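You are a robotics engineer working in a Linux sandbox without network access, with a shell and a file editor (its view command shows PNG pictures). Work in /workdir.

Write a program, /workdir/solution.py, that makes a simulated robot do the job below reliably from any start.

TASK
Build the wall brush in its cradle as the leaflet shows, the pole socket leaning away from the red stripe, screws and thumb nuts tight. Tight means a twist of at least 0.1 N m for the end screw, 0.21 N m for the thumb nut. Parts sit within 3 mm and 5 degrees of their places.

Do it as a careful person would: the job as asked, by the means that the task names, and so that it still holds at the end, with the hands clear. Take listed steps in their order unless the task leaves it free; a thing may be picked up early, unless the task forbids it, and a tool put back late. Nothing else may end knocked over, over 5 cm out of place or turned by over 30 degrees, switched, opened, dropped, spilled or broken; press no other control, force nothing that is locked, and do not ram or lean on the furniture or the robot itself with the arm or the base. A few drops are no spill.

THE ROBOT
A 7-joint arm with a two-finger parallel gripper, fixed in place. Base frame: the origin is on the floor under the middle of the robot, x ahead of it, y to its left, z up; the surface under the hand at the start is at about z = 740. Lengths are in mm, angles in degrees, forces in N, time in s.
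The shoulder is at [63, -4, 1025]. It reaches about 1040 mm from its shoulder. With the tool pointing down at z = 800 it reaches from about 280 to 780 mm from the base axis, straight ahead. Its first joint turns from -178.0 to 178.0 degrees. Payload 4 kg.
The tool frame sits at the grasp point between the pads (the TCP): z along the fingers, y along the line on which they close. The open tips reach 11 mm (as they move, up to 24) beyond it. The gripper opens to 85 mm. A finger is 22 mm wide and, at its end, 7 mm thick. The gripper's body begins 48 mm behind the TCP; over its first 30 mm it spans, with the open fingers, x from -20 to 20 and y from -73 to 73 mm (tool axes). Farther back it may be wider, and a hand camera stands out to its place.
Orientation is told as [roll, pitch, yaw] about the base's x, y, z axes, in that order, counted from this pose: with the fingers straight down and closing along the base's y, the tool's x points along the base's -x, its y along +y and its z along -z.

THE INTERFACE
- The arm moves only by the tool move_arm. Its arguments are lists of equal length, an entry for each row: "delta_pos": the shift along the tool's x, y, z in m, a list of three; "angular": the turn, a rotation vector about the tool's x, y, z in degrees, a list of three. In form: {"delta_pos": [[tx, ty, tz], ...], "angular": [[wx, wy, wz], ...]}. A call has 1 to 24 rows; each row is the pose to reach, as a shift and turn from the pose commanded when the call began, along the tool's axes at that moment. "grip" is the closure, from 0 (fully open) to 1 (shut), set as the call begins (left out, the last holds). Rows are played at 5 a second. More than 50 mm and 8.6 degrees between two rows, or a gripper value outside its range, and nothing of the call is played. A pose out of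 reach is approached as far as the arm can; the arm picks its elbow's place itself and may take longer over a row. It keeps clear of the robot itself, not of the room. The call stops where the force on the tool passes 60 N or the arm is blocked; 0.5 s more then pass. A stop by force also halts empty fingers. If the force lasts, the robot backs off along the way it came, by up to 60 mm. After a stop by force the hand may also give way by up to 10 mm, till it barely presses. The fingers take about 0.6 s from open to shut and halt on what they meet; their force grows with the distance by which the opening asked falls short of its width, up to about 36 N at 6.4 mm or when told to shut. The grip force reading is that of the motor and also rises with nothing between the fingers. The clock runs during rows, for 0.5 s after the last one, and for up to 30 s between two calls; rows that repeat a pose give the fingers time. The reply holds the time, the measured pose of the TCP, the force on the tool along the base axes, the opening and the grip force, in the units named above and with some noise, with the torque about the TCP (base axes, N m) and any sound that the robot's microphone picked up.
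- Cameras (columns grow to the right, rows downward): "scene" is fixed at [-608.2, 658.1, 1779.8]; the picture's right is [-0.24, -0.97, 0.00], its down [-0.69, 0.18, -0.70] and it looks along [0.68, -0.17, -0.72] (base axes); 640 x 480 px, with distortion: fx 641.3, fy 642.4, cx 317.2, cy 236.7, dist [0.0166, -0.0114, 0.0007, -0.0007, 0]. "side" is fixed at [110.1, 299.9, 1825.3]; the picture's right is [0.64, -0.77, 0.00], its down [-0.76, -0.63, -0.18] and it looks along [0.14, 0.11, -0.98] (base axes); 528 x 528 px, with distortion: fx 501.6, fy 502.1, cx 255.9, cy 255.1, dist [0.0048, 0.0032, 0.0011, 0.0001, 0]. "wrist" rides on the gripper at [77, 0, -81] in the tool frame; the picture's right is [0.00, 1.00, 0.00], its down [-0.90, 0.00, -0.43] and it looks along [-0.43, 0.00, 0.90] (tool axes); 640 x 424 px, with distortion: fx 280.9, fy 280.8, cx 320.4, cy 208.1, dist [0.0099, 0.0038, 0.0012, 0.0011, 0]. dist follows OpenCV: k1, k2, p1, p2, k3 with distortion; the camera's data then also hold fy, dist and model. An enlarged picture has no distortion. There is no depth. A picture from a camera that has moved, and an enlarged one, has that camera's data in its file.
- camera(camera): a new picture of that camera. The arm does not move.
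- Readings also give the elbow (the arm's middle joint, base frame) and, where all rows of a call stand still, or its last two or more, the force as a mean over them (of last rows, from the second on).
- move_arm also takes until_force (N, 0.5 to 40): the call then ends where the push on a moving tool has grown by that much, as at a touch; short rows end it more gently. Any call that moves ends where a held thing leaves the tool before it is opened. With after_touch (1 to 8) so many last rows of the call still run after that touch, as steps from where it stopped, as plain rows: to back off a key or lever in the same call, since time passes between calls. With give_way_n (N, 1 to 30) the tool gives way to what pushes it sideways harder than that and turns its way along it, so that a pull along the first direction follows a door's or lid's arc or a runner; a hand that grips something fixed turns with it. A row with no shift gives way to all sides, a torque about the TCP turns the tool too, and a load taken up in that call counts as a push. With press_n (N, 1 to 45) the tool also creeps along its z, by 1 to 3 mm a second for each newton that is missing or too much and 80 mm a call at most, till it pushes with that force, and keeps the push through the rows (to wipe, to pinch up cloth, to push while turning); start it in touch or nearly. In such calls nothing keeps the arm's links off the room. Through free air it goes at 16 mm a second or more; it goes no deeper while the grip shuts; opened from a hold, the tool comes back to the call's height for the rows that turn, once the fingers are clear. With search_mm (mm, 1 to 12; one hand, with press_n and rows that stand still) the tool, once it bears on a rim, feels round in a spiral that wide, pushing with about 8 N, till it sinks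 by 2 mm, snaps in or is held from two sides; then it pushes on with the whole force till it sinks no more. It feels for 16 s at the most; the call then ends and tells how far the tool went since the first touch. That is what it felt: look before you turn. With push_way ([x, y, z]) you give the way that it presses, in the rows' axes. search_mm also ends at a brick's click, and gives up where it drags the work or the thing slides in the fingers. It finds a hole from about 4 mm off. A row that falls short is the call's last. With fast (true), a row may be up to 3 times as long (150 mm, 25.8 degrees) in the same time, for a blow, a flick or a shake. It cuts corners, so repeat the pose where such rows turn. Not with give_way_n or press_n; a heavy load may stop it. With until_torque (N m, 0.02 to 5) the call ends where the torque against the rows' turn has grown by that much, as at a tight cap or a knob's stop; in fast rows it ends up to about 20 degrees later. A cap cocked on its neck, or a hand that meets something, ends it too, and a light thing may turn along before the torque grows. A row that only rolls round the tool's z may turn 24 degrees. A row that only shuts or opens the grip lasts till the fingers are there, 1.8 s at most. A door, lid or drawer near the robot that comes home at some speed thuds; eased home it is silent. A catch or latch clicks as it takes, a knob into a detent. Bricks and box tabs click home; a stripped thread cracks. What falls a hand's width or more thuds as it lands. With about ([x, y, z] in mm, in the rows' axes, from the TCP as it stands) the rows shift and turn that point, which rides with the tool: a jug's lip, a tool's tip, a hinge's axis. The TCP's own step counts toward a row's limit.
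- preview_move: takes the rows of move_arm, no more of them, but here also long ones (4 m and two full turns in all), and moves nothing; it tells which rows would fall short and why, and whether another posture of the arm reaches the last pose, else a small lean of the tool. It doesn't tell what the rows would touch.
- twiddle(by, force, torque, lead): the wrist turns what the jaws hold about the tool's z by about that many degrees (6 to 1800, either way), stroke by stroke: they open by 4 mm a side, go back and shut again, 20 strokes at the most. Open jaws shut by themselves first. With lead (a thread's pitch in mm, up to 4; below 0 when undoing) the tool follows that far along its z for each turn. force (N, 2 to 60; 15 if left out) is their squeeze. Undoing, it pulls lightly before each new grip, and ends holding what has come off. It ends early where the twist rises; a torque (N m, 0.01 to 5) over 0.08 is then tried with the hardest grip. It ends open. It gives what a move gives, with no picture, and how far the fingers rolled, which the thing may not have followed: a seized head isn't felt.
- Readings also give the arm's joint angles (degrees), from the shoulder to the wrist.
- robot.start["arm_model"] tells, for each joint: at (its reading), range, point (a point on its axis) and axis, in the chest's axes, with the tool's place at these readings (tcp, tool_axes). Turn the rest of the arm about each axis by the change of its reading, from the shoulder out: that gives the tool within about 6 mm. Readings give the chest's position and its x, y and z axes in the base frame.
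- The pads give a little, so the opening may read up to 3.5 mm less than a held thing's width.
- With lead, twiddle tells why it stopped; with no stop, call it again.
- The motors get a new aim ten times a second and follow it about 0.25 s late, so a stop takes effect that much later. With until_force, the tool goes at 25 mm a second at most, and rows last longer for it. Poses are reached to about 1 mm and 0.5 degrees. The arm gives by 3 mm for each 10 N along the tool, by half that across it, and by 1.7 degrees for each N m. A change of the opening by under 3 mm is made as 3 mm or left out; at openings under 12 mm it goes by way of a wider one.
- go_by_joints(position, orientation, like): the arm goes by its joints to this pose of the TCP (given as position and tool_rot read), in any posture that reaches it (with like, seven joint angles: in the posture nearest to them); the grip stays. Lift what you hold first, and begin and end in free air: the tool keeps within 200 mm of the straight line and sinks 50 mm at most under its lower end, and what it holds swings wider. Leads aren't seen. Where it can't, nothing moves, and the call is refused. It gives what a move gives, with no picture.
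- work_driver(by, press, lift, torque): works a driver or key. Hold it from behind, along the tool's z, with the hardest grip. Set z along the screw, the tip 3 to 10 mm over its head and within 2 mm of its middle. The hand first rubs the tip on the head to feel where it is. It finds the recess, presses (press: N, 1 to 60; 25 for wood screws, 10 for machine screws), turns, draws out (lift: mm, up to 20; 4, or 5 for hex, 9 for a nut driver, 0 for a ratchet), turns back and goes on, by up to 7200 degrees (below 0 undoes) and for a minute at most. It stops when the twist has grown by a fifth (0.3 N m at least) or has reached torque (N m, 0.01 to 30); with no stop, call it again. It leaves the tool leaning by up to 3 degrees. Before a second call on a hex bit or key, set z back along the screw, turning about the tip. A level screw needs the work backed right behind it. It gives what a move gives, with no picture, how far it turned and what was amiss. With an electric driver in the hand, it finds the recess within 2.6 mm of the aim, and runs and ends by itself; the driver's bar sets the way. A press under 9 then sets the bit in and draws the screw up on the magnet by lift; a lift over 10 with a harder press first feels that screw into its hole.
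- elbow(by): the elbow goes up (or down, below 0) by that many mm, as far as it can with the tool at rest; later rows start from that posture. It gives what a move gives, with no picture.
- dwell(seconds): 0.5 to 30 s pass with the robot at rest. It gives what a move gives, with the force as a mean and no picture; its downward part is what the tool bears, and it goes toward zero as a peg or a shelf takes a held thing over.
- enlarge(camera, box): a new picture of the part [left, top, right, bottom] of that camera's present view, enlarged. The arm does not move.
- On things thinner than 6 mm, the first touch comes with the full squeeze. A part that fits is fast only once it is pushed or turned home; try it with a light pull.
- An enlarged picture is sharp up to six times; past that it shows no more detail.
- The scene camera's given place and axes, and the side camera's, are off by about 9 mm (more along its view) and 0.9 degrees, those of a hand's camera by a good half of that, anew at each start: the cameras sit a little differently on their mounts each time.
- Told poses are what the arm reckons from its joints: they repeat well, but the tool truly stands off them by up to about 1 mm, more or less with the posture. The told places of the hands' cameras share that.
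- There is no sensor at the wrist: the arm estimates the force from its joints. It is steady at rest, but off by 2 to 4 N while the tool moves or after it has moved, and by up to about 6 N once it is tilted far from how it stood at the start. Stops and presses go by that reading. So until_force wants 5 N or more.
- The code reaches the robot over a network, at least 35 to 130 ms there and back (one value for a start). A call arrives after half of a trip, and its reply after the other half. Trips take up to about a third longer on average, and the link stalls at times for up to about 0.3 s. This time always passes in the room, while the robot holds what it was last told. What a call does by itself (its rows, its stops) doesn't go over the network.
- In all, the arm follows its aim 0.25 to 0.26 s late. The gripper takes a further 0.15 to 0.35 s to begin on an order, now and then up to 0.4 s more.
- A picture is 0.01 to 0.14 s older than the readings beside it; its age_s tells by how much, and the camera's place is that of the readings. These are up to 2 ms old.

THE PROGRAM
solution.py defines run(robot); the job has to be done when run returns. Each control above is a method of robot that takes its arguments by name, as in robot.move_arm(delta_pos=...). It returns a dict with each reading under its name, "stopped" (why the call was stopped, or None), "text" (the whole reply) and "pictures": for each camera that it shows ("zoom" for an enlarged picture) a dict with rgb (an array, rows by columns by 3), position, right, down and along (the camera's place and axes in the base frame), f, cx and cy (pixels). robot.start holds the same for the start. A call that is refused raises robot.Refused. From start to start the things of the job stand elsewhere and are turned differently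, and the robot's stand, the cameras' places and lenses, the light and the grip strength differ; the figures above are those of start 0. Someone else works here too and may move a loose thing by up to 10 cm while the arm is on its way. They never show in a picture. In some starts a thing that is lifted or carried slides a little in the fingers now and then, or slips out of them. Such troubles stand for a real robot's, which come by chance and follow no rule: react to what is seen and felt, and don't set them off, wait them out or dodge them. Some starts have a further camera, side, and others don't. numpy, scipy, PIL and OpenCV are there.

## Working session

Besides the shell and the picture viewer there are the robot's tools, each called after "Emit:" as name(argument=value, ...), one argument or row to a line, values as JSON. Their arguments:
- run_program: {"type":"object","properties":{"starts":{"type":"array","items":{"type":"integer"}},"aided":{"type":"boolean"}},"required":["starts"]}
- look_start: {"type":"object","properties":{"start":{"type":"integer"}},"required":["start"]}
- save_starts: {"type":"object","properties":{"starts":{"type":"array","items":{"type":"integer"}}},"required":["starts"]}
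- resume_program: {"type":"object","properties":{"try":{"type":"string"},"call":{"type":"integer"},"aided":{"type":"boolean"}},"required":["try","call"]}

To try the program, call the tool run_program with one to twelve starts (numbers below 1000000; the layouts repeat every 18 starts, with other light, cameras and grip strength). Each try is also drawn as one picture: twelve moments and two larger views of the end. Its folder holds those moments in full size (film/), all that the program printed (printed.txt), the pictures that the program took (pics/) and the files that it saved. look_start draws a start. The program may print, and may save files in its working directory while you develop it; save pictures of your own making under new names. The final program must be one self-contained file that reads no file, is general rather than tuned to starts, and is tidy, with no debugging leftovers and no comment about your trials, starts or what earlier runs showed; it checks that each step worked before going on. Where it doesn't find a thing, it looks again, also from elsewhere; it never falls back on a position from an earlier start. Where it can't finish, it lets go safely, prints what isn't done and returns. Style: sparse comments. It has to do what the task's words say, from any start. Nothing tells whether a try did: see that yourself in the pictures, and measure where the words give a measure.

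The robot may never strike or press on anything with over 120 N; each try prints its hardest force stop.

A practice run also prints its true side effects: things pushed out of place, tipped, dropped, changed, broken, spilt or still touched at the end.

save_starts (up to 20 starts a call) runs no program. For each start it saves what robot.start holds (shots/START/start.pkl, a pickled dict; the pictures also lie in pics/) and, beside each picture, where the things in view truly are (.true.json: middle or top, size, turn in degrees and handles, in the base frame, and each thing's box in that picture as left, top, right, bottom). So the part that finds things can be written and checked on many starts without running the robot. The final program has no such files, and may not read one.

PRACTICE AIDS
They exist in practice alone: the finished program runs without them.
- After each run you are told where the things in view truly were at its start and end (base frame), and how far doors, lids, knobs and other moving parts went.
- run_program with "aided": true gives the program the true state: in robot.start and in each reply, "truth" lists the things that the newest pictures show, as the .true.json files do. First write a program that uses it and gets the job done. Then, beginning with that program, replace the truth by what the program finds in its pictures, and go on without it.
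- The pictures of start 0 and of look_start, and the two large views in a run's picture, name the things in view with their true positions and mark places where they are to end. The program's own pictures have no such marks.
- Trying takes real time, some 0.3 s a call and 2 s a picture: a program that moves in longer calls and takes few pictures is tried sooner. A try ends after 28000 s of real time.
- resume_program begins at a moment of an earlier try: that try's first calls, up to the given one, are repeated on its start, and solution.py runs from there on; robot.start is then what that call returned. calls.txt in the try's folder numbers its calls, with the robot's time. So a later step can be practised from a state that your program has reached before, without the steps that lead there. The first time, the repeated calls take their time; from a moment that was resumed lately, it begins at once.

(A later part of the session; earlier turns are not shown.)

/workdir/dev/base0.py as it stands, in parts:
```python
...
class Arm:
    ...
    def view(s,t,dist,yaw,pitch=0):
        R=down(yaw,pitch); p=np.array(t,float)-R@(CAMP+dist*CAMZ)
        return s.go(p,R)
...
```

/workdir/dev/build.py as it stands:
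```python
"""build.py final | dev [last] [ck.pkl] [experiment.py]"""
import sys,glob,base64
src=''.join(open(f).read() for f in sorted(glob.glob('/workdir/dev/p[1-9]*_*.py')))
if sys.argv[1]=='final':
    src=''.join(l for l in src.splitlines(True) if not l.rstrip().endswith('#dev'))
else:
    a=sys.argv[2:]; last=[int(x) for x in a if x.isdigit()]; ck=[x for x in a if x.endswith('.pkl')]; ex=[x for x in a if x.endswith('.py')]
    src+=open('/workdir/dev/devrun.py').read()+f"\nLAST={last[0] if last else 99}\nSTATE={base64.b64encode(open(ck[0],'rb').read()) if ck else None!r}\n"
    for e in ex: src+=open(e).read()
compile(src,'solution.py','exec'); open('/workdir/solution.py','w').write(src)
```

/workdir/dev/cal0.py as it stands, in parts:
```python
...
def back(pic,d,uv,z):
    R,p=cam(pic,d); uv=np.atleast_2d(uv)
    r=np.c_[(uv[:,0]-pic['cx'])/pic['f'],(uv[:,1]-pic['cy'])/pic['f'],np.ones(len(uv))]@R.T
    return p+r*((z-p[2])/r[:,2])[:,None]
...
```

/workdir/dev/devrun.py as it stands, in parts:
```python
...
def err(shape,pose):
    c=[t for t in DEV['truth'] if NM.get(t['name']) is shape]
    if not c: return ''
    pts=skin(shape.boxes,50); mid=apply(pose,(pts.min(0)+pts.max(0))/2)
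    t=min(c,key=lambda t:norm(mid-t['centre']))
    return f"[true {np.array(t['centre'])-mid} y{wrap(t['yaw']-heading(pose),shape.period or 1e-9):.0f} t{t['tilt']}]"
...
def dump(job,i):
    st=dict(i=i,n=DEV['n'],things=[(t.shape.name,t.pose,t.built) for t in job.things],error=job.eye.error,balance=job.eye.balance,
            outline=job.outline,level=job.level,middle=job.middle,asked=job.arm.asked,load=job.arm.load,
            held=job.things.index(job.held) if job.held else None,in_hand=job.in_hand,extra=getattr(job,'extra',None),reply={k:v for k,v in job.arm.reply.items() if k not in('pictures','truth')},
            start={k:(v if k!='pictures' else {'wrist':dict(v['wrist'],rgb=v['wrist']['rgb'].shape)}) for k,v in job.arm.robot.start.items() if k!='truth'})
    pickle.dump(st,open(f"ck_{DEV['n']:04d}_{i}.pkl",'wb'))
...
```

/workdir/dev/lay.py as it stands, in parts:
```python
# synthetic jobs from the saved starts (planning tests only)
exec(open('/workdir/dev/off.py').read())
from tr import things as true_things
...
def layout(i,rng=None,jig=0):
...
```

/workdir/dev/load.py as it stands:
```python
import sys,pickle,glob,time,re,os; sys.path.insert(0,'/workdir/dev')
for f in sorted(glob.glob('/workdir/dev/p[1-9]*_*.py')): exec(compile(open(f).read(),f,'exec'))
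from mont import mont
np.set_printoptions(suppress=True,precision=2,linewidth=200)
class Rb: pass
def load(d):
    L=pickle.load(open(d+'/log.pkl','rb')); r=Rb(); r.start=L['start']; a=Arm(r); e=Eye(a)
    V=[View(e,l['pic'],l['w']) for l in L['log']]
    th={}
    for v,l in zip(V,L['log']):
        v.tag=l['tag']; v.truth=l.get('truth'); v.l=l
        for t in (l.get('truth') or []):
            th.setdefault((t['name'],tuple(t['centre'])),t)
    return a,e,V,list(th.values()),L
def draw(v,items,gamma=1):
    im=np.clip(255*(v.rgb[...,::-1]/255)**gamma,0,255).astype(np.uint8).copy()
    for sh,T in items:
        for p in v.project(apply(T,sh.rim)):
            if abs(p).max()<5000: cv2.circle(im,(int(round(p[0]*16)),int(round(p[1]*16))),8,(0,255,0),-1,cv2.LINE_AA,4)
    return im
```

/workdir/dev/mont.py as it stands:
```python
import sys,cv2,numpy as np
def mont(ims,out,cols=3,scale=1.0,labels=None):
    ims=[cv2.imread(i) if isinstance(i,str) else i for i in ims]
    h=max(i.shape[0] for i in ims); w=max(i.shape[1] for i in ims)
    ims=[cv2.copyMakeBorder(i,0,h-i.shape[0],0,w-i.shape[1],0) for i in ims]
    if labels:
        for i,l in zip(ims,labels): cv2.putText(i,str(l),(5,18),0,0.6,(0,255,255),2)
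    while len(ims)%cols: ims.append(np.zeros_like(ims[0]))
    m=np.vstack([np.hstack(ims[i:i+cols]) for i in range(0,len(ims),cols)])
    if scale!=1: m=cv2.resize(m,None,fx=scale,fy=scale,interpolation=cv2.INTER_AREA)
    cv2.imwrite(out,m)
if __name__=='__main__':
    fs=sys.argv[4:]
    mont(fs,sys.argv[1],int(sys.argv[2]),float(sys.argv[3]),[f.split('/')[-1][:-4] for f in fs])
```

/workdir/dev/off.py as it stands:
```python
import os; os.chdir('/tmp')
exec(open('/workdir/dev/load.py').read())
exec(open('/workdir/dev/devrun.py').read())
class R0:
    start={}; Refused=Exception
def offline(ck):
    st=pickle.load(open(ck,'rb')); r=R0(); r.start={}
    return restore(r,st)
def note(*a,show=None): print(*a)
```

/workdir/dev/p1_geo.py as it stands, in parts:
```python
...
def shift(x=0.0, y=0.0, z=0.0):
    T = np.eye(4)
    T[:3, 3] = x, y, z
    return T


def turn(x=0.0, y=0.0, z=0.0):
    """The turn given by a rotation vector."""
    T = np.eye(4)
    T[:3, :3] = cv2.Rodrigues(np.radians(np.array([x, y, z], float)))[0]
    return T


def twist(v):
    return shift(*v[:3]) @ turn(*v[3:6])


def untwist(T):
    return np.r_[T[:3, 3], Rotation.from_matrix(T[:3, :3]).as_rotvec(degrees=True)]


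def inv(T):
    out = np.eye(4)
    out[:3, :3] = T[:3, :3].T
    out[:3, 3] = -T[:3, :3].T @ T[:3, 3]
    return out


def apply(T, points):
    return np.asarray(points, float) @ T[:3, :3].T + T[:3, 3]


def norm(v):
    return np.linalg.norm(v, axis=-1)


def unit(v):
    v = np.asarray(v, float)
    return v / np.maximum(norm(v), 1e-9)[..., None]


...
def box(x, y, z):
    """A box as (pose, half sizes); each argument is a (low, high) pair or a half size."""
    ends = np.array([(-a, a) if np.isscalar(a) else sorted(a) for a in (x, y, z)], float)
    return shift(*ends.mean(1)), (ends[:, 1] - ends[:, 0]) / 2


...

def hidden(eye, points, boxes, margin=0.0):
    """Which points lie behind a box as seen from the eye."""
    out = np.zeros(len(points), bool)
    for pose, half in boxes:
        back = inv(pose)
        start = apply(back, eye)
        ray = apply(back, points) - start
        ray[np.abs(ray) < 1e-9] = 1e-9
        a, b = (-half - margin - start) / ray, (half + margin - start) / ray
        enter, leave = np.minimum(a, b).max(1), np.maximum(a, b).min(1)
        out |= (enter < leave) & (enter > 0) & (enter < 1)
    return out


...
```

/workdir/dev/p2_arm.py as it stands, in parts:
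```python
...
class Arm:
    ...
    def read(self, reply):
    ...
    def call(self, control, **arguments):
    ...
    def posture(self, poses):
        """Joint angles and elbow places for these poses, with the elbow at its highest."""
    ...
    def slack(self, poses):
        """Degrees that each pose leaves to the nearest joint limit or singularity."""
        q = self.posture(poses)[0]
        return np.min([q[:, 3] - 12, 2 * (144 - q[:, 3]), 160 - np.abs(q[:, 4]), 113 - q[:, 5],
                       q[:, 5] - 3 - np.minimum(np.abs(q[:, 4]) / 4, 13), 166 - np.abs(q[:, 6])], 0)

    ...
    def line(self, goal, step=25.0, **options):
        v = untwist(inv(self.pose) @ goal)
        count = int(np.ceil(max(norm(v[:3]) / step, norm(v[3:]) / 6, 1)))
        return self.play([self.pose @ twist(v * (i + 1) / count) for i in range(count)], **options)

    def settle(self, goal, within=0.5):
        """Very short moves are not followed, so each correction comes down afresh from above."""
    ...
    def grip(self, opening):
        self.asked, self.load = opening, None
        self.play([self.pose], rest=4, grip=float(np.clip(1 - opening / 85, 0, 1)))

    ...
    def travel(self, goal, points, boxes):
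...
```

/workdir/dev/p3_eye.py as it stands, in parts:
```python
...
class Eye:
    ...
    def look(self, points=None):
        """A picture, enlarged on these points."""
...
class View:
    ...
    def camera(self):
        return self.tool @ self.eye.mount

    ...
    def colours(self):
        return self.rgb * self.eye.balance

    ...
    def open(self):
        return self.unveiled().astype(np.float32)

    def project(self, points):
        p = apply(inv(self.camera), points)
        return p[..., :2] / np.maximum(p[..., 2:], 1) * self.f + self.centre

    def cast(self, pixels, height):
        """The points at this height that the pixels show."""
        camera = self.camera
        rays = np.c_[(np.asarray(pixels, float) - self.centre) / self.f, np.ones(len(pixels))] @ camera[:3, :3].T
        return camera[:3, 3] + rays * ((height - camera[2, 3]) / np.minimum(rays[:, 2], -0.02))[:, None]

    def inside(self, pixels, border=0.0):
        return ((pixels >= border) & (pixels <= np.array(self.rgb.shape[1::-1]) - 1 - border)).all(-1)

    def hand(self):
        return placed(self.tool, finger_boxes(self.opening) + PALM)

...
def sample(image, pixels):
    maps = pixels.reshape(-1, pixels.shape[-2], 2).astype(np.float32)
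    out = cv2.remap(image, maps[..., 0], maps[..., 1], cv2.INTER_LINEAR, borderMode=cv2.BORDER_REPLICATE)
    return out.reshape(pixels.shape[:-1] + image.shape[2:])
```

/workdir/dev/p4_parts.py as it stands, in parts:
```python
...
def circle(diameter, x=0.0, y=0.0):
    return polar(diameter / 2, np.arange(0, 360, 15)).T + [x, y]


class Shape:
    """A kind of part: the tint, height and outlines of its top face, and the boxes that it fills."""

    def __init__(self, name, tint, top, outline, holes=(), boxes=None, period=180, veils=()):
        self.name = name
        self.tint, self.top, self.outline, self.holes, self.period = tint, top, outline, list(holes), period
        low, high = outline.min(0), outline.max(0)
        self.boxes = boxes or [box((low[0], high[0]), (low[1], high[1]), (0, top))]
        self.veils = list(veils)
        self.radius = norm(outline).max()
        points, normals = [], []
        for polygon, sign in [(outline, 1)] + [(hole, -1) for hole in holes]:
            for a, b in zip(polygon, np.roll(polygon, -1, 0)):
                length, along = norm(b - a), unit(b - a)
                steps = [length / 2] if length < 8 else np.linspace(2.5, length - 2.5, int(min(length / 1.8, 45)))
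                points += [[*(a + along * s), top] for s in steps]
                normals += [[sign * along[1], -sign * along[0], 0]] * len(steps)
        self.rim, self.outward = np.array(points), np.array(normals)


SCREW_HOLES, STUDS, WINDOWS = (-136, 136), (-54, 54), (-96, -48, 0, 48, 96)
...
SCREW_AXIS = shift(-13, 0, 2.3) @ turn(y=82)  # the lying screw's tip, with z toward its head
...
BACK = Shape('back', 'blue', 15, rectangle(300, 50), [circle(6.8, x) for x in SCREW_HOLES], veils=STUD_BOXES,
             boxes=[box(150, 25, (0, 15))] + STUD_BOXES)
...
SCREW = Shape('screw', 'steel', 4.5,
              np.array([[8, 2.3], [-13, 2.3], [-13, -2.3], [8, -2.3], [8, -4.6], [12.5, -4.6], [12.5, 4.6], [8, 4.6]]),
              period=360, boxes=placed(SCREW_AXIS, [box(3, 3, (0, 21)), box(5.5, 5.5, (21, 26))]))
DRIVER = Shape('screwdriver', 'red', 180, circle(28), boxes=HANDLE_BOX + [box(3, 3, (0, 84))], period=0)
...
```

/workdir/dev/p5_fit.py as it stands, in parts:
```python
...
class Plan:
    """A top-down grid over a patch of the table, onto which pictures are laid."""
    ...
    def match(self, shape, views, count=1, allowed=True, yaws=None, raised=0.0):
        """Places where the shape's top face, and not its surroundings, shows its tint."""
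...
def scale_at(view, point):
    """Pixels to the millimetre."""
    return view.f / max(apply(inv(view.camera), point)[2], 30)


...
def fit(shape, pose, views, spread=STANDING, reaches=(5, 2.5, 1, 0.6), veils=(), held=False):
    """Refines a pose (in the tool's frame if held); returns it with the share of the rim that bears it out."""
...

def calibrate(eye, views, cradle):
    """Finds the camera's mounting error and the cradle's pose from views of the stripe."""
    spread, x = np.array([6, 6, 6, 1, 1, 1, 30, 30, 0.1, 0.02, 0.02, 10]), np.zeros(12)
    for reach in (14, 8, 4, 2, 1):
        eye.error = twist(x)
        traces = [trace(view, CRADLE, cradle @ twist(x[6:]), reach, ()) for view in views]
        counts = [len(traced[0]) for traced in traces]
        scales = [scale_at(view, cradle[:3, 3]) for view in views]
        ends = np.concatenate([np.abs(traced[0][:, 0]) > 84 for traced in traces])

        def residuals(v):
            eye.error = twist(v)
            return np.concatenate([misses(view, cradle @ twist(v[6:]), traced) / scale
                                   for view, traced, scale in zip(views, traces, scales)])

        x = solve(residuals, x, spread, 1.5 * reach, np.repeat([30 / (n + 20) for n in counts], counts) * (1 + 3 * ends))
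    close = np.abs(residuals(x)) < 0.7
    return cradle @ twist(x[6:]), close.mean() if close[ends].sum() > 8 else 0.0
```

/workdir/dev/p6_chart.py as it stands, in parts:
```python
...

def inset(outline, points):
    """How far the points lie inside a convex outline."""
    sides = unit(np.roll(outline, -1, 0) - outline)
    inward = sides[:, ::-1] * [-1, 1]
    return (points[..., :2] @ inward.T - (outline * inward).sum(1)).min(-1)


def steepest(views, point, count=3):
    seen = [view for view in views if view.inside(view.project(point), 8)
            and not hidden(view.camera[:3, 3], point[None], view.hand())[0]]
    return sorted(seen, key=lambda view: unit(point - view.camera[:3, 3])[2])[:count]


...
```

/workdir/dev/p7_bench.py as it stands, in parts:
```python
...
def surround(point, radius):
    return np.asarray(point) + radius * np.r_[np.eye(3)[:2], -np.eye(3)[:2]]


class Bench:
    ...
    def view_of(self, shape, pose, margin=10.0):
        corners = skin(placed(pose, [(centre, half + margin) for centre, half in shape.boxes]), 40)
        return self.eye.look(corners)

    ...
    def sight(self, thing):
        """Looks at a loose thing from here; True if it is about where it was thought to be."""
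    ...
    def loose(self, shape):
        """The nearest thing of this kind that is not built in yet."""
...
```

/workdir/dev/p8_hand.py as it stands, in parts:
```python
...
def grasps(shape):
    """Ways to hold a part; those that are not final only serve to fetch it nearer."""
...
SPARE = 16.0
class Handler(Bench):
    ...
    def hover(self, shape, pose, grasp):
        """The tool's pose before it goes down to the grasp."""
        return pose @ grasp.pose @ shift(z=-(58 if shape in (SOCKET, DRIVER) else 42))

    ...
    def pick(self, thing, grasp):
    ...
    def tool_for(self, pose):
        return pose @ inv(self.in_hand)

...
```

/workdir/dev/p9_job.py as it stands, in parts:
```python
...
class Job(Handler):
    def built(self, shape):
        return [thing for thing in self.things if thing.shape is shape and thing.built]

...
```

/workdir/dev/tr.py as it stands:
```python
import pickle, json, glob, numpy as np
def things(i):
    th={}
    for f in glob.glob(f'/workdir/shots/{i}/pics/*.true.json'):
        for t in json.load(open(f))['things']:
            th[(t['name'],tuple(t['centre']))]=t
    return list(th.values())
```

```bash
cd /workdir && cut -c1-260 runs/013_start17/notes.txt; ls runs/013_start17 runs/013_start17/pics | head -100
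```

```text
283 plan screw None
287 sight screw 0.52 [-0.3 -0.3  0.  -0.  -0.  10. ] [true [ 4.  -0.8 -1.3] y178 t82]
291 pick screw 10.70 31.90 [0.5 1.1 1.5] [ 0.2  0.2 -0.2 -0.   0.  -0.3]
297 lower screw None [0.7 1.9 3.6] [-0.5  0.  -0.8 -0.3  0.2 -0.2]
299 plan screw None
304 sight screw 0.62 [ 3.9  0.   0.   0.  -0.  -4. ] [true [-0.4 -1.4 -1.3] y-178 t82]
307 pick screw 10.70 31.30 [1.5 0.3 0.8] [ 0.3  0.5 -0.  -0.   0.2  0.3]
316 lower screw None [-0.4  1.1  6.5] [ 0.   0.2 -0.4  0.1  0.2 -0. ]
318 plan screw (27, array([ 15. ,  -0. ,  27.1,  31.3,  -0. , 177.3]))
324 sight screw 0.54 [ 0.3 -0.6  0.   0.   0.   0. ] [true [ 1.9  0.9 -1.3] y-116 t82]
328 pick screw 10.40 31.90 [-0.1  1.7  0.7] [0.3 0.  0.2 0.1 0.  0.3]
330 target [116.    3.5  39.3 149.5 -13.1  89.8] [[  37.8   62.7    0.    77.5   36.5   93.3 -154.4]]
338 h 35 [true [-0.2  0.  -1.6] y-165 t1] [ 0.4 -0.  28.3  0.1  0.2 -9.7]
343 h 20 [true [-0.4 -0.7 -1.6] y-164 t1] [ -0.4   0.2  13.3   0.1   0.2 -10. ]
349 h 12 [true [-0.5 -0.7 -1.8] y-166 t1] [ -0.3   0.2   4.5  -0.1  -0.1 -10. ]
350 lower screw stopped in row 13: the force o [ 3.  -2.1  1. ] [ 0.  -0.1 -0.  -0.1 -0.2 -0.1]
350 left -0.05
354 after [true [-0.1 -1.4 -2.3] y-173 t0]
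354 plan screw (22, array([ 15. ,  -0. ,  27.1,  31.3,  -0. , 177.3]))
359 sight screw 0.52 [  3.3   0.3   0.    0.    0.  176. ] [true [ 0.1  1.  -1.3] y-61 t82]
359 plan screw (22, array([ 15.5,  -0. ,  26.9,  25.1,  -0. , 178.2]))
365 sight screw 0.60 [  -5.4   -0.3    0.    -0.    -0.  -176. ] [true [-5.4  1.1 -1.3] y115 t82]
365 plan screw (22, array([ 15. ,  -0. ,  27.1,  31.3,  -0. , 177.3]))
370 sight screw 0.48 [ -5.4   0.3   0.    0.    0.  176. ] [true [ 0.1  0.8 -1.3] y-61 t82]
370 plan screw (22, array([ 15.5,  -0. ,  26.9,  25.1,  -0. , 178.2]))
376 sight screw 0.60 [  -5.7   -0.3    0.    -0.    -0.  -176. ] [true [-5.7  0.9 -1.3] y115 t82]
376 plan screw (22, array([ 15. ,  -0. ,  27.1,  31.3,  -0. , 177.3]))
380 sight screw 0.47 [ -5.7  -0.9   0.    0.    0.  -10. ] [true [-0.   1.8 -1.3] y125 t82]
384 pick screw 10.70 31.50 [ 3.4  1.4 -0.2] [-0.1  0.  -0.4  0.1  0.2  0.3]
386 target [-149.5  -16.1   39.2 -123.1  -57.4  -74.3] [[  71.3   60.9    0.    82.9   57.1   79.2 -145.9]]
394 h 35 [true [ 0.3 -0.2 -1.4] y165 t3] [-0.3  0.1 28.1 -0.1 -0.  50. ]
401 h 20 [true [ 1.2  0.2 -1.1] y169 t4] [ 0.1  0.2 12.8  0.3  0.2 50. ]
405 h 12 [true [ 0.5  0.2 -1.2] y166 t3] [ 0.2 -0.1  4.9 -0.  -0.  50.4]
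406 lower screw stopped in row 13: the force o [ 2.  -0.7  0.9] [ 0.1  0.4  0.  -0.1 -0.2 -0. ]
406 left 0.01
410 after [true [ 0.5 -1.4 -2.3] y-146 t0]
runs/013_start17:
calls.txt
ck_0335_90.pkl
ck_0391_90.pkl
ck_0410_99.pkl
film
film.png
fit_0287_sight.jpg
fit_0304_sight.jpg
fit_0324_sight.jpg
fit_0359_sight.jpg
fit_0365_sight.jpg
fit_0370_sight.jpg
fit_0376_sight.jpg
fit_0380_sight.jpg
log.pkl
moves.txt
notes.txt
pics
printed.txt
solution.py

runs/013_start17/pics:
325_zoom.json
325_zoom.png
329_zoom.json
329_zoom.png
336_zoom.json
336_zoom.png
348_zoom.json
348_zoom.png
353_zoom.json
353_zoom.png
369_zoom.json
369_zoom.png
375_zoom.json
375_zoom.png
383_zoom.json
383_zoom.png
384_zoom.json
384_zoom.png
388_zoom.json
388_zoom.png
389_zoom.json
389_zoom.png
394_zoom.json
394_zoom.png
395_zoom.json
395_zoom.png
397_zoom.json
397_zoom.png
400_zoom.json
400_zoom.png
405_zoom.json
405_zoom.png
412_zoom.json
412_zoom.png
417_zoom.json
417_zoom.png
423_zoom.json
423_zoom.png
428_zoom.json
428_zoom.png
434_zoom.json
434_zoom.png
441_zoom.json
441_zoom.png
442_zoom.json
442_zoom.png
448_zoom.json
448_zoom.png
449_zoom.json
449_zoom.png
452_zoom.json
452_zoom.png
453_zoom.json
453_zoom.png
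456_zoom.json
456_zoom.png
459_zoom.json
459_zoom.png
```

```bash
cd /workdir/runs/013_start17 && python3 ../../dev/mont.py /tmp/m.png 3 0.8 fit_0287_sight.jpg fit_0324_sight.jpg fit_0359_sight.jpg fit_0365_sight.jpg pics/388_zoom.png pics/389_zoom.png pics/395_zoom.png pics/400_zoom.png pics/405_zoom.png pics/449_zoom.png pics/456_zoom.png pics/459_zoom.png
```

```text
(no output)
```

View /tmp/m.png

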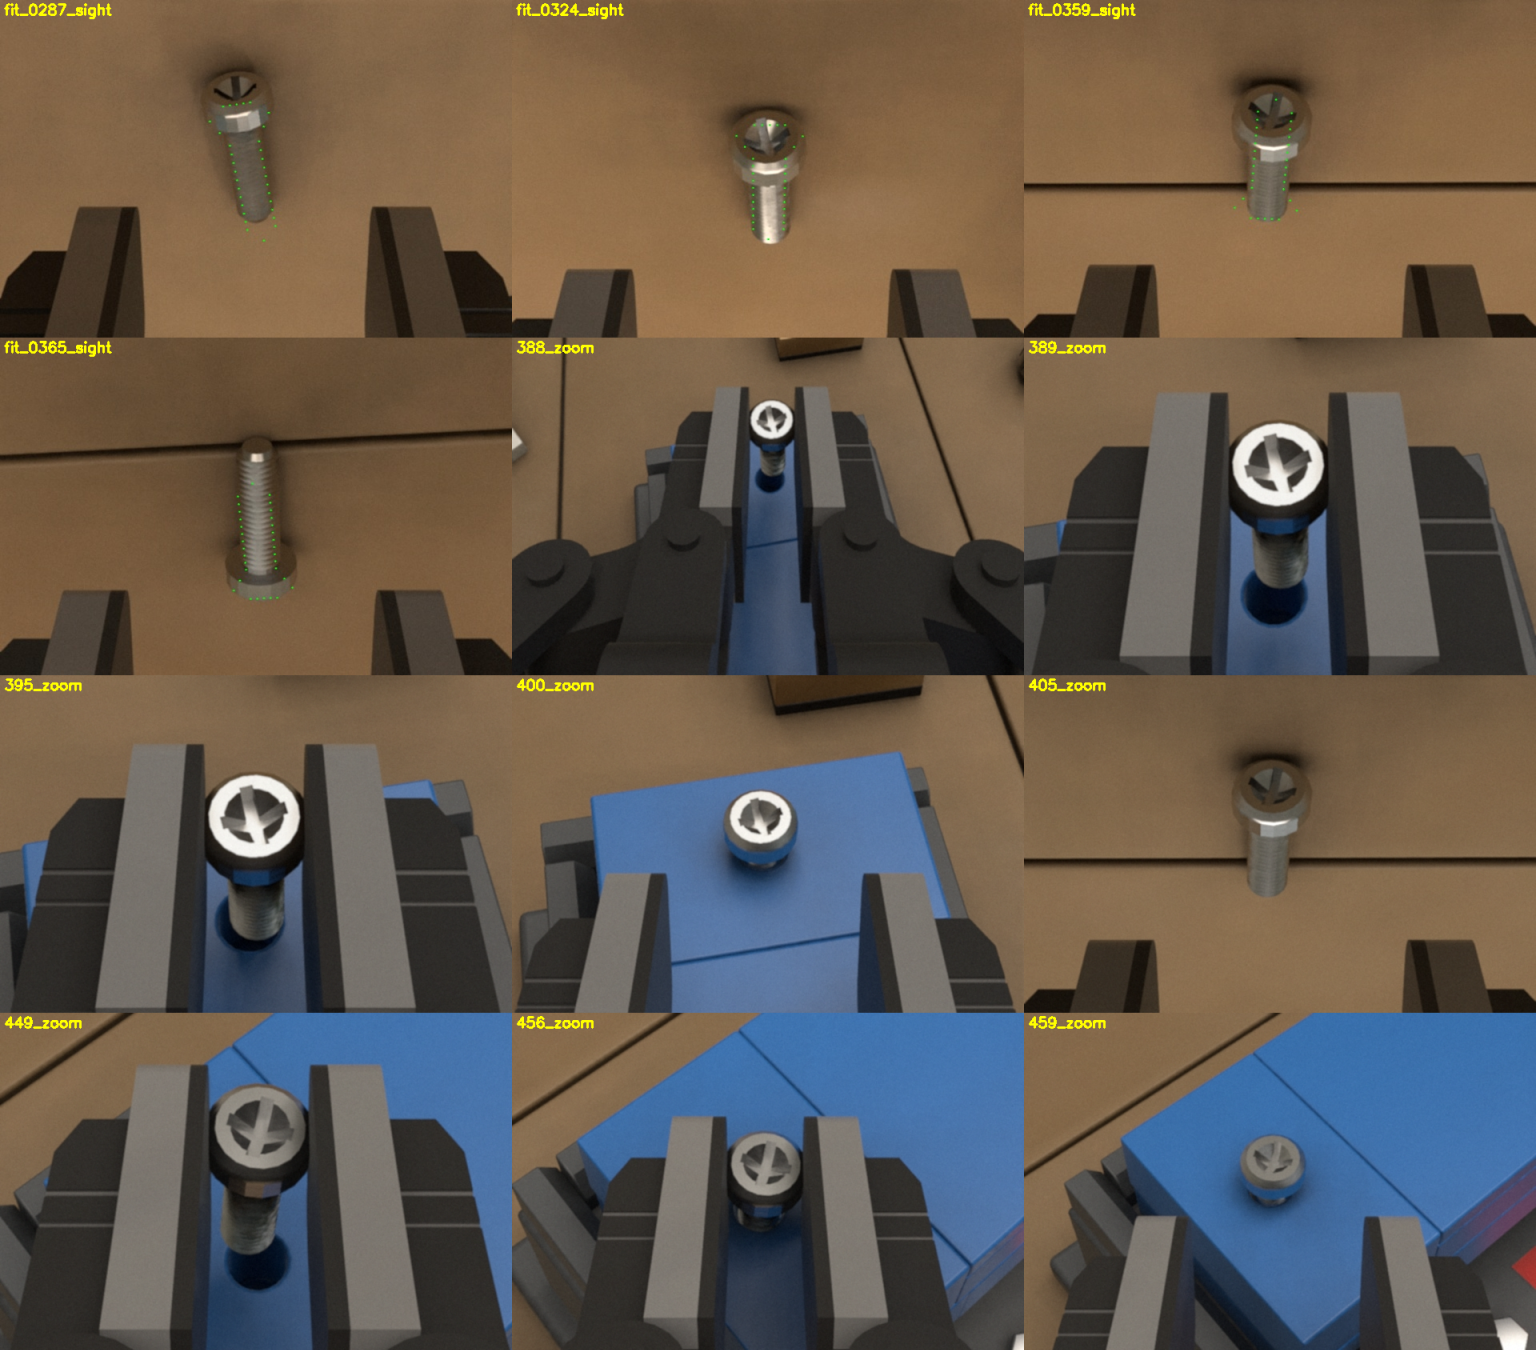

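```bash
cd /workdir && cat runs/013_start17/pics/389_zoom.json; echo; sed -n 325,335p runs/013_start17/calls.txt | cut -c1-200; ls runs/006_start36; python3 - <<'EOF'
import pickle
for d in ('36','4','43','53'):
    L=pickle.load(open(f'/workdir/runs/006_start{d}/log.pkl','rb')); print([l['tag'] for l in L['log']])
EOF
```

```text
{"position": [472.9, 117.6, 958.0], "right": [-0.9851, 0.1716, -0.0018], "down": [0.1395, 0.7946, -0.591], "along": [-0.1, -0.5825, -0.8067], "f": 1674.6, "cx": 313.6, "cy": -148.2, "age_s": 0.039}
325 565.5 s move_arm
326 568.0 s move_arm
327 569.2 s move_arm
328 571.2 s move_arm
329 572.6 s move_arm
330 572.7 s enlarge
331 576.4 s move_arm
332 579.8 s move_arm
333 580.7 s elbow
334 582.0 s move_arm
335 582.9 s elbow
cal.pkl
calls.txt
film
film.png
log.pkl
pics
printed.txt
solution.py
['survey', 'survey', 'survey', 'survey', 'survey', 'survey', 'survey', 'cal', 'cal', 'cal', 'cal', 'cal', 'cal', 'driver', 'pole socket', 'end screw', 'thumb nut', 'thumb nut', 'end screw', 'brush back', 'brush frame', 'concrete bristle block', 'vinyl bristle block', 'grout bristle block']
['survey', 'survey', 'survey', 'survey', 'survey', 'survey', 'survey', 'cal', 'cal', 'cal', 'cal', 'cal', 'cal', 'driver', 'end screw', 'end screw', 'pole socket', 'thumb nut', 'brush back', 'brush frame', 'thumb nut', 'grout bristle block', 'vinyl bristle block', 'concrete bristle block']
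['survey', 'survey', 'survey', 'survey', 'survey', 'survey', 'survey', 'cal', 'cal', 'cal', 'cal', 'cal', 'cal', 'driver', 'end screw', 'thumb nut', 'pole socket', 'thumb nut', 'end screw', 'brush frame', 'brush back', 'concrete bristle block', 'grout bristle block', 'vinyl bristle block']
['survey', 'survey', 'survey', 'survey', 'survey', 'survey', 'survey', 'cal', 'cal', 'cal', 'cal', 'cal', 'cal', 'end screw', 'driver', 'end screw', 'thumb nut', 'pole socket', 'thumb nut', 'brush back', 'grout bristle block', 'brush frame', 'vinyl bristle block', 'concrete bristle block']
```

```bash
cd /workdir && python3 - <<'EOF'
s=open('dev/p5_fit.py').read()
a=s.index("def calibrate(")
s=s[:a]+'''def silhouette(view, shape, pose, veils):
    """Points on the part (in its own frame) that make up its outline in the picture, with their normals there."""
    hulls, points, normals = [], [], []
    for solid in shape.solids:
        pixels = view.project(apply(pose, solid)).astype(np.float32)
        order = cv2.convexHull(pixels, returnPoints=False)[:, 0]
        hulls.append(pixels[order])
        corners, sides = solid[np.r_[order, order[0]]], np.roll(hulls[-1], -1, 0) - hulls[-1]
        run = np.r_[0, np.cumsum(norm(sides))]
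        steps = np.arange(0.1, run[-1], max(0.03 * shape.radius * scale_at(view, pose[:3, 3]), 1.5))
        points.append(np.stack([np.interp(steps, run, column) for column in corners.T], 1))
        normals.append(unit(sides[np.searchsorted(run, steps) - 1])[:, ::-1] * [1, -1])
    points, normals = np.concatenate(points), np.concatenate(normals)
    places = apply(pose, points)
    pixels = view.project(places)
    seen = view.inside(pixels, 5) & ~hidden(view.camera[:3, 3], places, view.hand() + list(veils), 0.4)
    for hull in hulls:
        seen &= inset(hull, pixels) < 0.5
    return points[seen], normals[seen]


def edge_field(view, blur):
    """How the colour changes at each pixel, as the xx, xy and yy of its structure tensor."""
    logs = cv2.GaussianBlur(np.log(view.colours + 20), None, blur)
    logs = (logs + 2 * (logs - logs.mean(2, keepdims=True))) * blur
    dy, dx = np.gradient(logs, axis=(0, 1))
    return np.stack([(dx * dx).mean(2), (dx * dy).mean(2), (dy * dy).mean(2)], -1)


def snug(shape, pose, view, spread, veils=()):
    """Moves a pose within its spread till the part's outline lies on edges; returns it with a mark from 0 to 1."""
    random, spread = np.random.default_rng(0), np.array(spread, float)
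    scale, best, mark = scale_at(view, pose[:3, 3]), np.zeros(6), 0.0
    size = norm(spread * np.r_[1, 1, 1, [np.radians(shape.radius)] * 3])
    for shrink in (1, 0.3, 0.1, 0.04):
        points, normals = silhouette(view, shape, pose @ twist(best), veils)
        if len(points) < 12:
            return pose, 0.0
        field = edge_field(view, max(0.05 * shrink * size * scale, 0.15 * scale, 1))
        tries = best + shrink * spread * np.r_[np.zeros((1, 6)), random.normal(0, 0.7, (3000, 6))]
        moved = points @ Rotation.from_rotvec(tries[:, 3:], degrees=True).as_matrix().transpose(0, 2, 1)
        xx, xy, yy = np.moveaxis(sample(field, view.project(apply(pose, moved + tries[:, None, :3]))), -1, 0)
        across = xx * normals[:, 0] ** 2 + 2 * xy * normals.prod(1) + yy * normals[:, 1] ** 2
        edge = np.sqrt(np.abs(across)) - np.sqrt(np.abs(xx + yy - across))
        marks = (edge / (np.abs(edge) + 0.03)).mean(1)
        winner = np.argmax(marks - 0.01 * ((tries / (spread + 1e-6)) ** 2).sum(1))
        best, mark = tries[winner], marks[winner]
    return pose @ twist(best), float(mark)


'''+s[a:]
open('dev/p5_fit.py','w').write(s)
s=open('dev/p6_chart.py').read()
a=s.index("def inset("); b=s.index("def steepest")
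ins=s[a:b]; s=s[:a]+s[b:]
open('dev/p6_chart.py','w').write(s)
s=open('dev/p1_geo.py').read()
s=s.replace("def hidden(",ins+"def hidden(")
open('dev/p1_geo.py','w').write(s)
s=open('dev/p4_parts.py').read()
s=s.replace("""class Shape:
""","""def lathe(*profile):
    \"\"\"The corners of a round body, given by pairs of z and diameter.\"\"\"
    return np.array([[*point, z] for z, diameter in profile for point in circle(diameter)])


class Shape:
""")
s=s.replace("period=180, veils=()):","period=180, veils=(), solids=()):").replace("self.veils = list(veils)","self.veils, self.solids = list(veils), solids")
s=s.replace("""box(5.5, 5.5, (21, 26))]))""","""box(5.5, 5.5, (21, 26))]),
              solids=[apply(SCREW_AXIS, lathe((0, 3.6), (2, 5.9), (21, 5.9))),
                      apply(SCREW_AXIS, lathe((21, 10.8), (24.3, 10.8), (26, 8.6)))])""")
open('dev/p4_parts.py','w').write(s)
s=open('dev/off.py').read()
s+='''
import json
def picture(job,f,opening):
    m=json.load(open(f[:-4]+'.json')); m['rgb']=cv2.imread(f)[...,::-1]; return View(job.eye,m,opening)
def drawsil(v,items,crop=None):
    im=np.clip(v.colours[...,::-1],0,255).astype(np.uint8).copy()
    for sh,T,col in items:
        for p in v.project(apply(T,silhouette(v,sh,T,())[0])): cv2.circle(im,(int(round(p[0]*16)),int(round(p[1]*16))),9,col,-1,cv2.LINE_AA,4)
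    if crop:
        c=v.project(items[0][1][:3,3]); k=scale_at(v,items[0][1][:3,3])*crop/160
        im=cv2.warpAffine(im,np.array([[k,0,c[0]-160*k],[0,k,c[1]-160*k]]),(320,320),flags=cv2.WARP_INVERSE_MAP|cv2.INTER_LINEAR)
    return im
'''
open('dev/off.py','w').write(s)
EOF
cat > /tmp/t3.py <<'EOF'
exec(open('/workdir/dev/off.py').read())
job=offline('/workdir/runs/013_start17/ck_0335_90.pkl')
ims=[];lab=[]
for n,c,yaw in [(325,(299,-82),-18),(348,None,0),(383,None,0),(405,(378,-237),52),(412,(378,-237),52),(417,(378,-237),52),(423,(378,-237),52),(428,(378,-237),52),(434,(378,-237),52)]:
    v=picture(job,f'/workdir/runs/013_start17/pics/{n}_zoom.png',27)
    mid=v.cast([[320,212]],744)[0]
    plan=Plan(shift(*mid[:2],740),(30,30),0.5)
    sc,P=plan.match(SCREW,[v],1)[0]
    t0=time.time(); r=[snug(SCREW,P@turn(z=a),v,(5,3,0,0,0,14)) for a in (0,180)]
    r.sort(key=lambda x:-x[1])
    print(n,sc,untwist(r[0][0]),r[0][1],untwist(r[1][0]),r[1][1],time.time()-t0)
    ims.append(drawsil(v,[(SCREW,r[0][0],(0,255,0))],22)); lab.append(f'{r[0][1]:.2f} {r[1][1]:.2f}')
mont(ims,'/tmp/m.png',5,1,lab)
EOF
python3 /tmp/t3.py
```

```text
325 -0.1894470602273941 [432.9 191.7 740.    0.    0.  119.2] 0.2639413454704009 [435.4 192.5 740.    0.    0.  -59.2] 0.23956603117295824 0.5406937599182129
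348 0.5826134085655212 [ 378.1 -238.4  740.     0.     0.    51.6] 0.39991964989183043 [ 378.5 -238.3  740.    -0.    -0.  -131.3] 0.2492427223634233 1.046823501586914
383 0.06033816933631897 [444.1  21.7 740.   -0.   -0.  -99.3] 0.3649407954800196 [443.8  21.7 740.    0.    0.   87.1] 0.3097147609506971 0.8422439098358154
405 0.5068787336349487 [ 547.7 -259.9  740.     0.     0.    -2.3] 0.5798715241369381 [ 545.9 -260.3  740.     0.     0.   165.5] 0.1773102247331638 0.9296565055847168
412 0.58716881275177 [ 548.2 -259.1  740.     0.     0.    -5.5] 0.4233525081440464 [ 549.1 -262.5  740.    -0.    -0.  -179.1] 0.27411103062056746 0.8798730373382568
417 0.4657473862171173 [ 547.6 -259.7  740.     0.     0.    -2.4] 0.587855250314597 [ 537.3 -259.2  740.     0.     0.   176.8] 0.17502091175619447 0.8905682563781738
423 0.5866963267326355 [ 548.3 -259.3  740.     0.     0.    -3.4] 0.4276491323299796 [ 549.7 -262.   740.    -0.    -0.  -179.1] 0.27600577413360544 0.8814940452575684
428 0.4712209403514862 [ 547.4 -259.8  740.     0.     0.    -2.4] 0.5858728290052543 [ 545.5 -259.7  740.     0.     0.   175.9] 0.18025910899346104 0.8861291408538818
434 0.3302501440048218 [ 523.2 -257.   740.     0.     0.   -15.4] 0.4489916391355096 [ 507.9 -251.2  740.     0.     0.   179.3] 0.2872156268307404 0.80316162109375
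```

View /tmp/m.png

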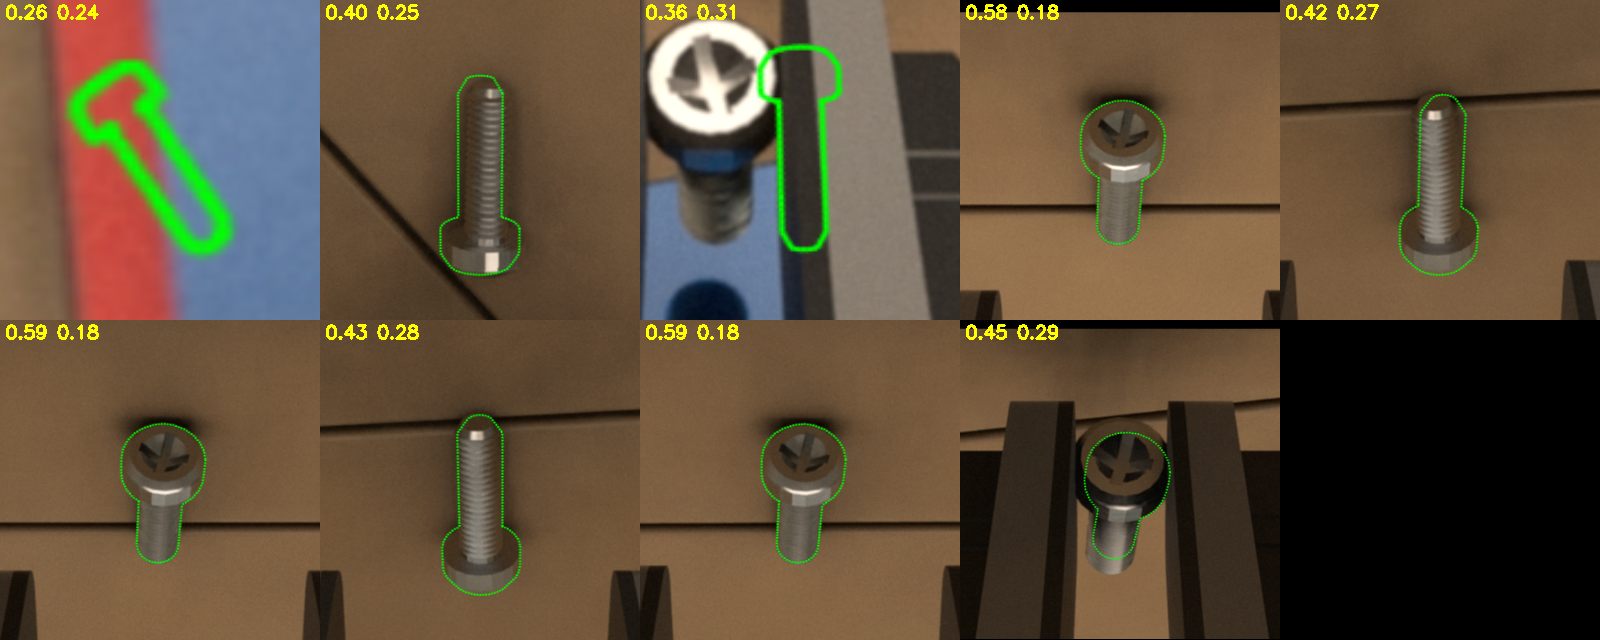

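```bash
cd /workdir
cat > dev/e3.py <<'EOF'

def experiment(job):
    arm=job.arm; eye=job.eye; back=job.built(BACK)[0]
    job.check_hold=lambda: (job.view_of(DRIVER,arm.pose@job.in_hand,6),eye.look(surround((arm.pose@job.in_hand)[:3,3],15)))
    job.sight=lambda t:(job.view_of(DRIVER,t.pose,6),eye.look(surround(apply(t.pose,[0,0,190]),25)),True)[2]
    drv=job.loose(DRIVER); home=drv.pose
    heads=[back.pose@shift(x,0,24) for x in SCREW_HOLES]
    g=min(grasps(DRIVER),key=lambda g:-arm.slack([drv.pose@g.pose,job.hover(DRIVER,drv.pose,g)]).min()+abs(arm.posture(drv.pose@g.pose)[0][0,6])/10)
    arm.grip(28+SPARE); job.travel(job.hover(DRIVER,drv.pose,g)); job.sight(drv); job.pick(drv,g)
    note('drv',err(DRIVER,arm.pose@job.in_hand))
    job.extra=home; dump(job,90)
    for h in heads:
        opts=[job.tool_for(h@shift(z=30)@turn(z=a)) for a in range(0,360,15)]
        goal=min(opts,key=lambda T:abs(arm.posture(T)[0][0,6]))
        job.travel(goal); arm.settle(shift(z=-24)@goal)
        eye.look(surround(h[:3,3],20)); note('over',err(DRIVER,arm.pose@job.in_hand),arm.joints)
        dump(job,91)
        r=arm.call('work_driver',by=3600,press=10,lift=4,torque=0.25)
        note('tip',untwist(inv(h)@arm.pose@job.in_hand),arm.joints,arm.force,arm.opening,[k for k in r])
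        eye.look(surround(h[:3,3],20))
        arm.line(shift(z=20)@arm.pose,step=5); eye.look(surround(h[:3,3],25)); note('after',err(DRIVER,arm.pose@job.in_hand),err(SCREW,h@shift(z=-30)@inv(SCREW_AXIS)))
    dump(job,99)
EOF
python3 dev/build.py dev runs/013_start17/ck_0410_99.pkl dev/e3.py
```

```text
(no output)
```

Emit:
resume_program(
  try="013_start17",
  call=410,
  aided=true,
)

```text
start 17: the program ran to its end; ended at 872 s after 33 calls; force stops 0; side effects: wb tools pz is still touched; picture: runs/014_start17/film.png
truly, at the start (base frame, mm): brush frame middle [319.0, 313.0, 758.0], turned 83.0 degrees; vinyl bristle block middle [389.0, 504.0, 764.0], turned 14.0 degrees; concrete bristle block middle [292.0, 554.0, 764.0], turned 68.0 degrees; grout bristle block middle [585.0, 607.0, 764.0], turned -78.0 degrees; concrete bristle block middle [463.0, 668.0, 764.0], turned -104.0 degrees; vinyl bristle block middle [500.0, 481.0, 764.0], turned -46.0 degrees; brush back middle [590.0, 382.0, 758.0], turned -95.0 degrees; pole socket middle [594.0, -43.0, 788.0], turned 123.0 degrees; end screw middle [299.0, -82.0, 744.0], turned 160.0 degrees; thumb nut middle [606.0, -177.0, 749.0], turned 130.0 degrees; end screw middle [378.0, -237.0, 744.0], turned -130.0 degrees; thumb nut middle [339.0, 16.0, 749.0], turned -8.0 degrees; frame rest middle [330.0, 231.0, 746.0], turned -90.0 degrees
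truly, at the end (base frame, mm): brush frame middle [464.0, 199.0, 786.0], turned -90.0 degrees; brush back middle [464.0, 200.0, 810.0], turned 90.0 degrees; pole socket middle [594.0, -43.0, 788.0], turned 123.0 degrees; thumb nut middle [606.0, -177.0, 749.0], turned 130.0 degrees; end screw middle [464.0, 63.0, 802.0], turned -130.0 degrees; thumb nut middle [339.0, 16.0, 749.0], turned -8.0 degrees; cross screwdriver middle [464.0, 64.0, 932.0], turned -125.0 degrees; screw block middle [430.0, -50.0, 749.0], turned -90.0 degrees; tool block middle [428.0, -151.0, 775.0], turned 3.0 degrees; frame rest middle [330.0, 231.0, 746.0], turned -90.0 degrees; leaflet middle [792.0, 242.0, 873.0], turned -90.0 degrees
```

```bash
cd /workdir/runs/014_start17 && cut -c1-1100 notes.txt; tail -12 calls.txt; python3 ../../dev/mont.py /tmp/m.png 4 0.6 $(ls pics/*.png | tail -10)
```

```text
418 pick screwdriver 26.70 31.50 [ 1.   0.6 -0.6] [-0.3  0.3  0.4  0.1 -0.  -0.1]
421 drv [true [-0.9 -0.3 -0.3] y0 t1]
426 over [true [-1.1 -0.4  0.3] y-0 t1] [ 29.9  33.3 -17.   74.3   9.7  73.6  -1.8]
427 work_driver {'by': 3600, 'press': 10, 'lift': 4, 'torque': 0.25} clock: 774.0 | position: [463.5, 334.7, 976.1] | tool_rot: [0.1, 0.0, 38.8] | contact_force: [0.5, 1.5, -0.5] | moment: [-0.14, 0.01, -0.06] | gripper_width: 26.7 | gripper_force: 31.6 | joint angles: [48.3, 32.4, 15.3, 75.8, -8.6, 72.8, -174.0] | elbow: [215.2, 166.1, 1379.1] | chest position: [0.1, 0.1, 1024.8] | chest axes: [[1.0, 0.0, 0.0], [0.0, 1.0, 0.0], [0.0, 0.0, 1.0]] | turned: 754.0
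427 tip [  0.4  -0.4   0.5  -0.1   0.  -51.3] [  48.3   32.4   15.3   75.8   -8.6   72.8 -174. ] [ 0.5  1.5 -0.5] 26.70 ['stopped', 'text', 'clock', 'position', 'tool_rot', 'contact_force', 'moment', 'gripper_width', 'gripper_force', 'joint angles', 'elbow', 'chest position', 'chest axes', 'turned', 'truth', 'pictures']
430 after [true [1.3 0.5 0.3] y-0 t1] [true [ 0.5 -1.4  1.7] y-146 t0]
433 go_by_joints {'position': [464.1, 260.9, 1035.5], 'orientation': [0.09999999999999697, 0.1000000000000065, -15.299999999999999], 'like': [32.75315088167023, 24.25955413677806, 0.0, 77.37151204544345, -0.14418506989649052, 78.36143711432828, 131.9758401168539]} clock: 796.2 | position: [464.4, 260.3, 1035.1] | tool_rot: [0.2, 0.2, -15.6] | contact_force: [2.0, 1.5, -0.7] | moment: [-0.24, 0.23, 0.0] | gripper_width: 26.7 | gripper_force: 32.1 | joint angles: [34.3, 24.2, 2.8, 77.5, -1.5, 78.3, 133.1] | elbow: [206.1, 93.0, 1407.8] | chest position: [0.1, 0.1, 1024.8] | chest axes: [[1.0, 0.0, 0.0], [0.0, 1.0, 0.0], [0.0, 0.0, 1.0]]
439 over [true [-1.   0.1 -0.3] y-0 t1] [ 33.9  18.9  33.8  98.8 -11.4  66.   18.4]
440 work_driver {'by': 3600, 'press': 10, 'lift': 4, 'torque': 0.25} clock: 869.6 | position: [463.9, 63.7, 976.9] | tool_rot: [0.2, 0.3, 55.4] | contact_force: [0.7, 0.7, -0.3] | moment: [0.02, 0.1, -0.04] | gripper_width: 26.7 | gripper_force: 31.7 | joint angles: [-9.4, 19.9, -24.6, 97.7, 9.0, 64.8, -142.4] | elbow: [198.1, -29.0, 1421.0] | chest position: [0.1, 0.1, 1024.8] | chest axes: [[1.0, 0.0, 0.0], [0.0, 1.0, 0.0], [0.0, 0.0, 1.0]] | turned: 411.0
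440 tip [  0.1  -1.3   1.3  -0.3  -0.2 -34.7] [  -9.4   19.9  -24.6   97.7    9.    64.8 -142.4] [ 0.7  0.7 -0.3] 26.70 ['stopped', 'text', 'clock', 'position', 'tool_rot', 'contact_force', 'moment', 'gripper_width', 'gripper_force', 'joint angles', 'elbow', 'chest position', 'chest axes', 'turned', 'truth', 'pictures']
443 after [true [ 0.1  0.7 -0.1] y0 t1] [true [-0.1 -1.4  2.7] y-40 t0]
432 780.0 s elbow
433 796.2 s go_by_joints
434 799.6 s move_arm
435 802.7 s move_arm
436 803.9 s move_arm
437 805.1 s move_arm
438 806.2 s move_arm
439 806.3 s enlarge
440 869.6 s work_driver
441 869.7 s enlarge
442 871.5 s move_arm
443 871.6 s enlarge
```

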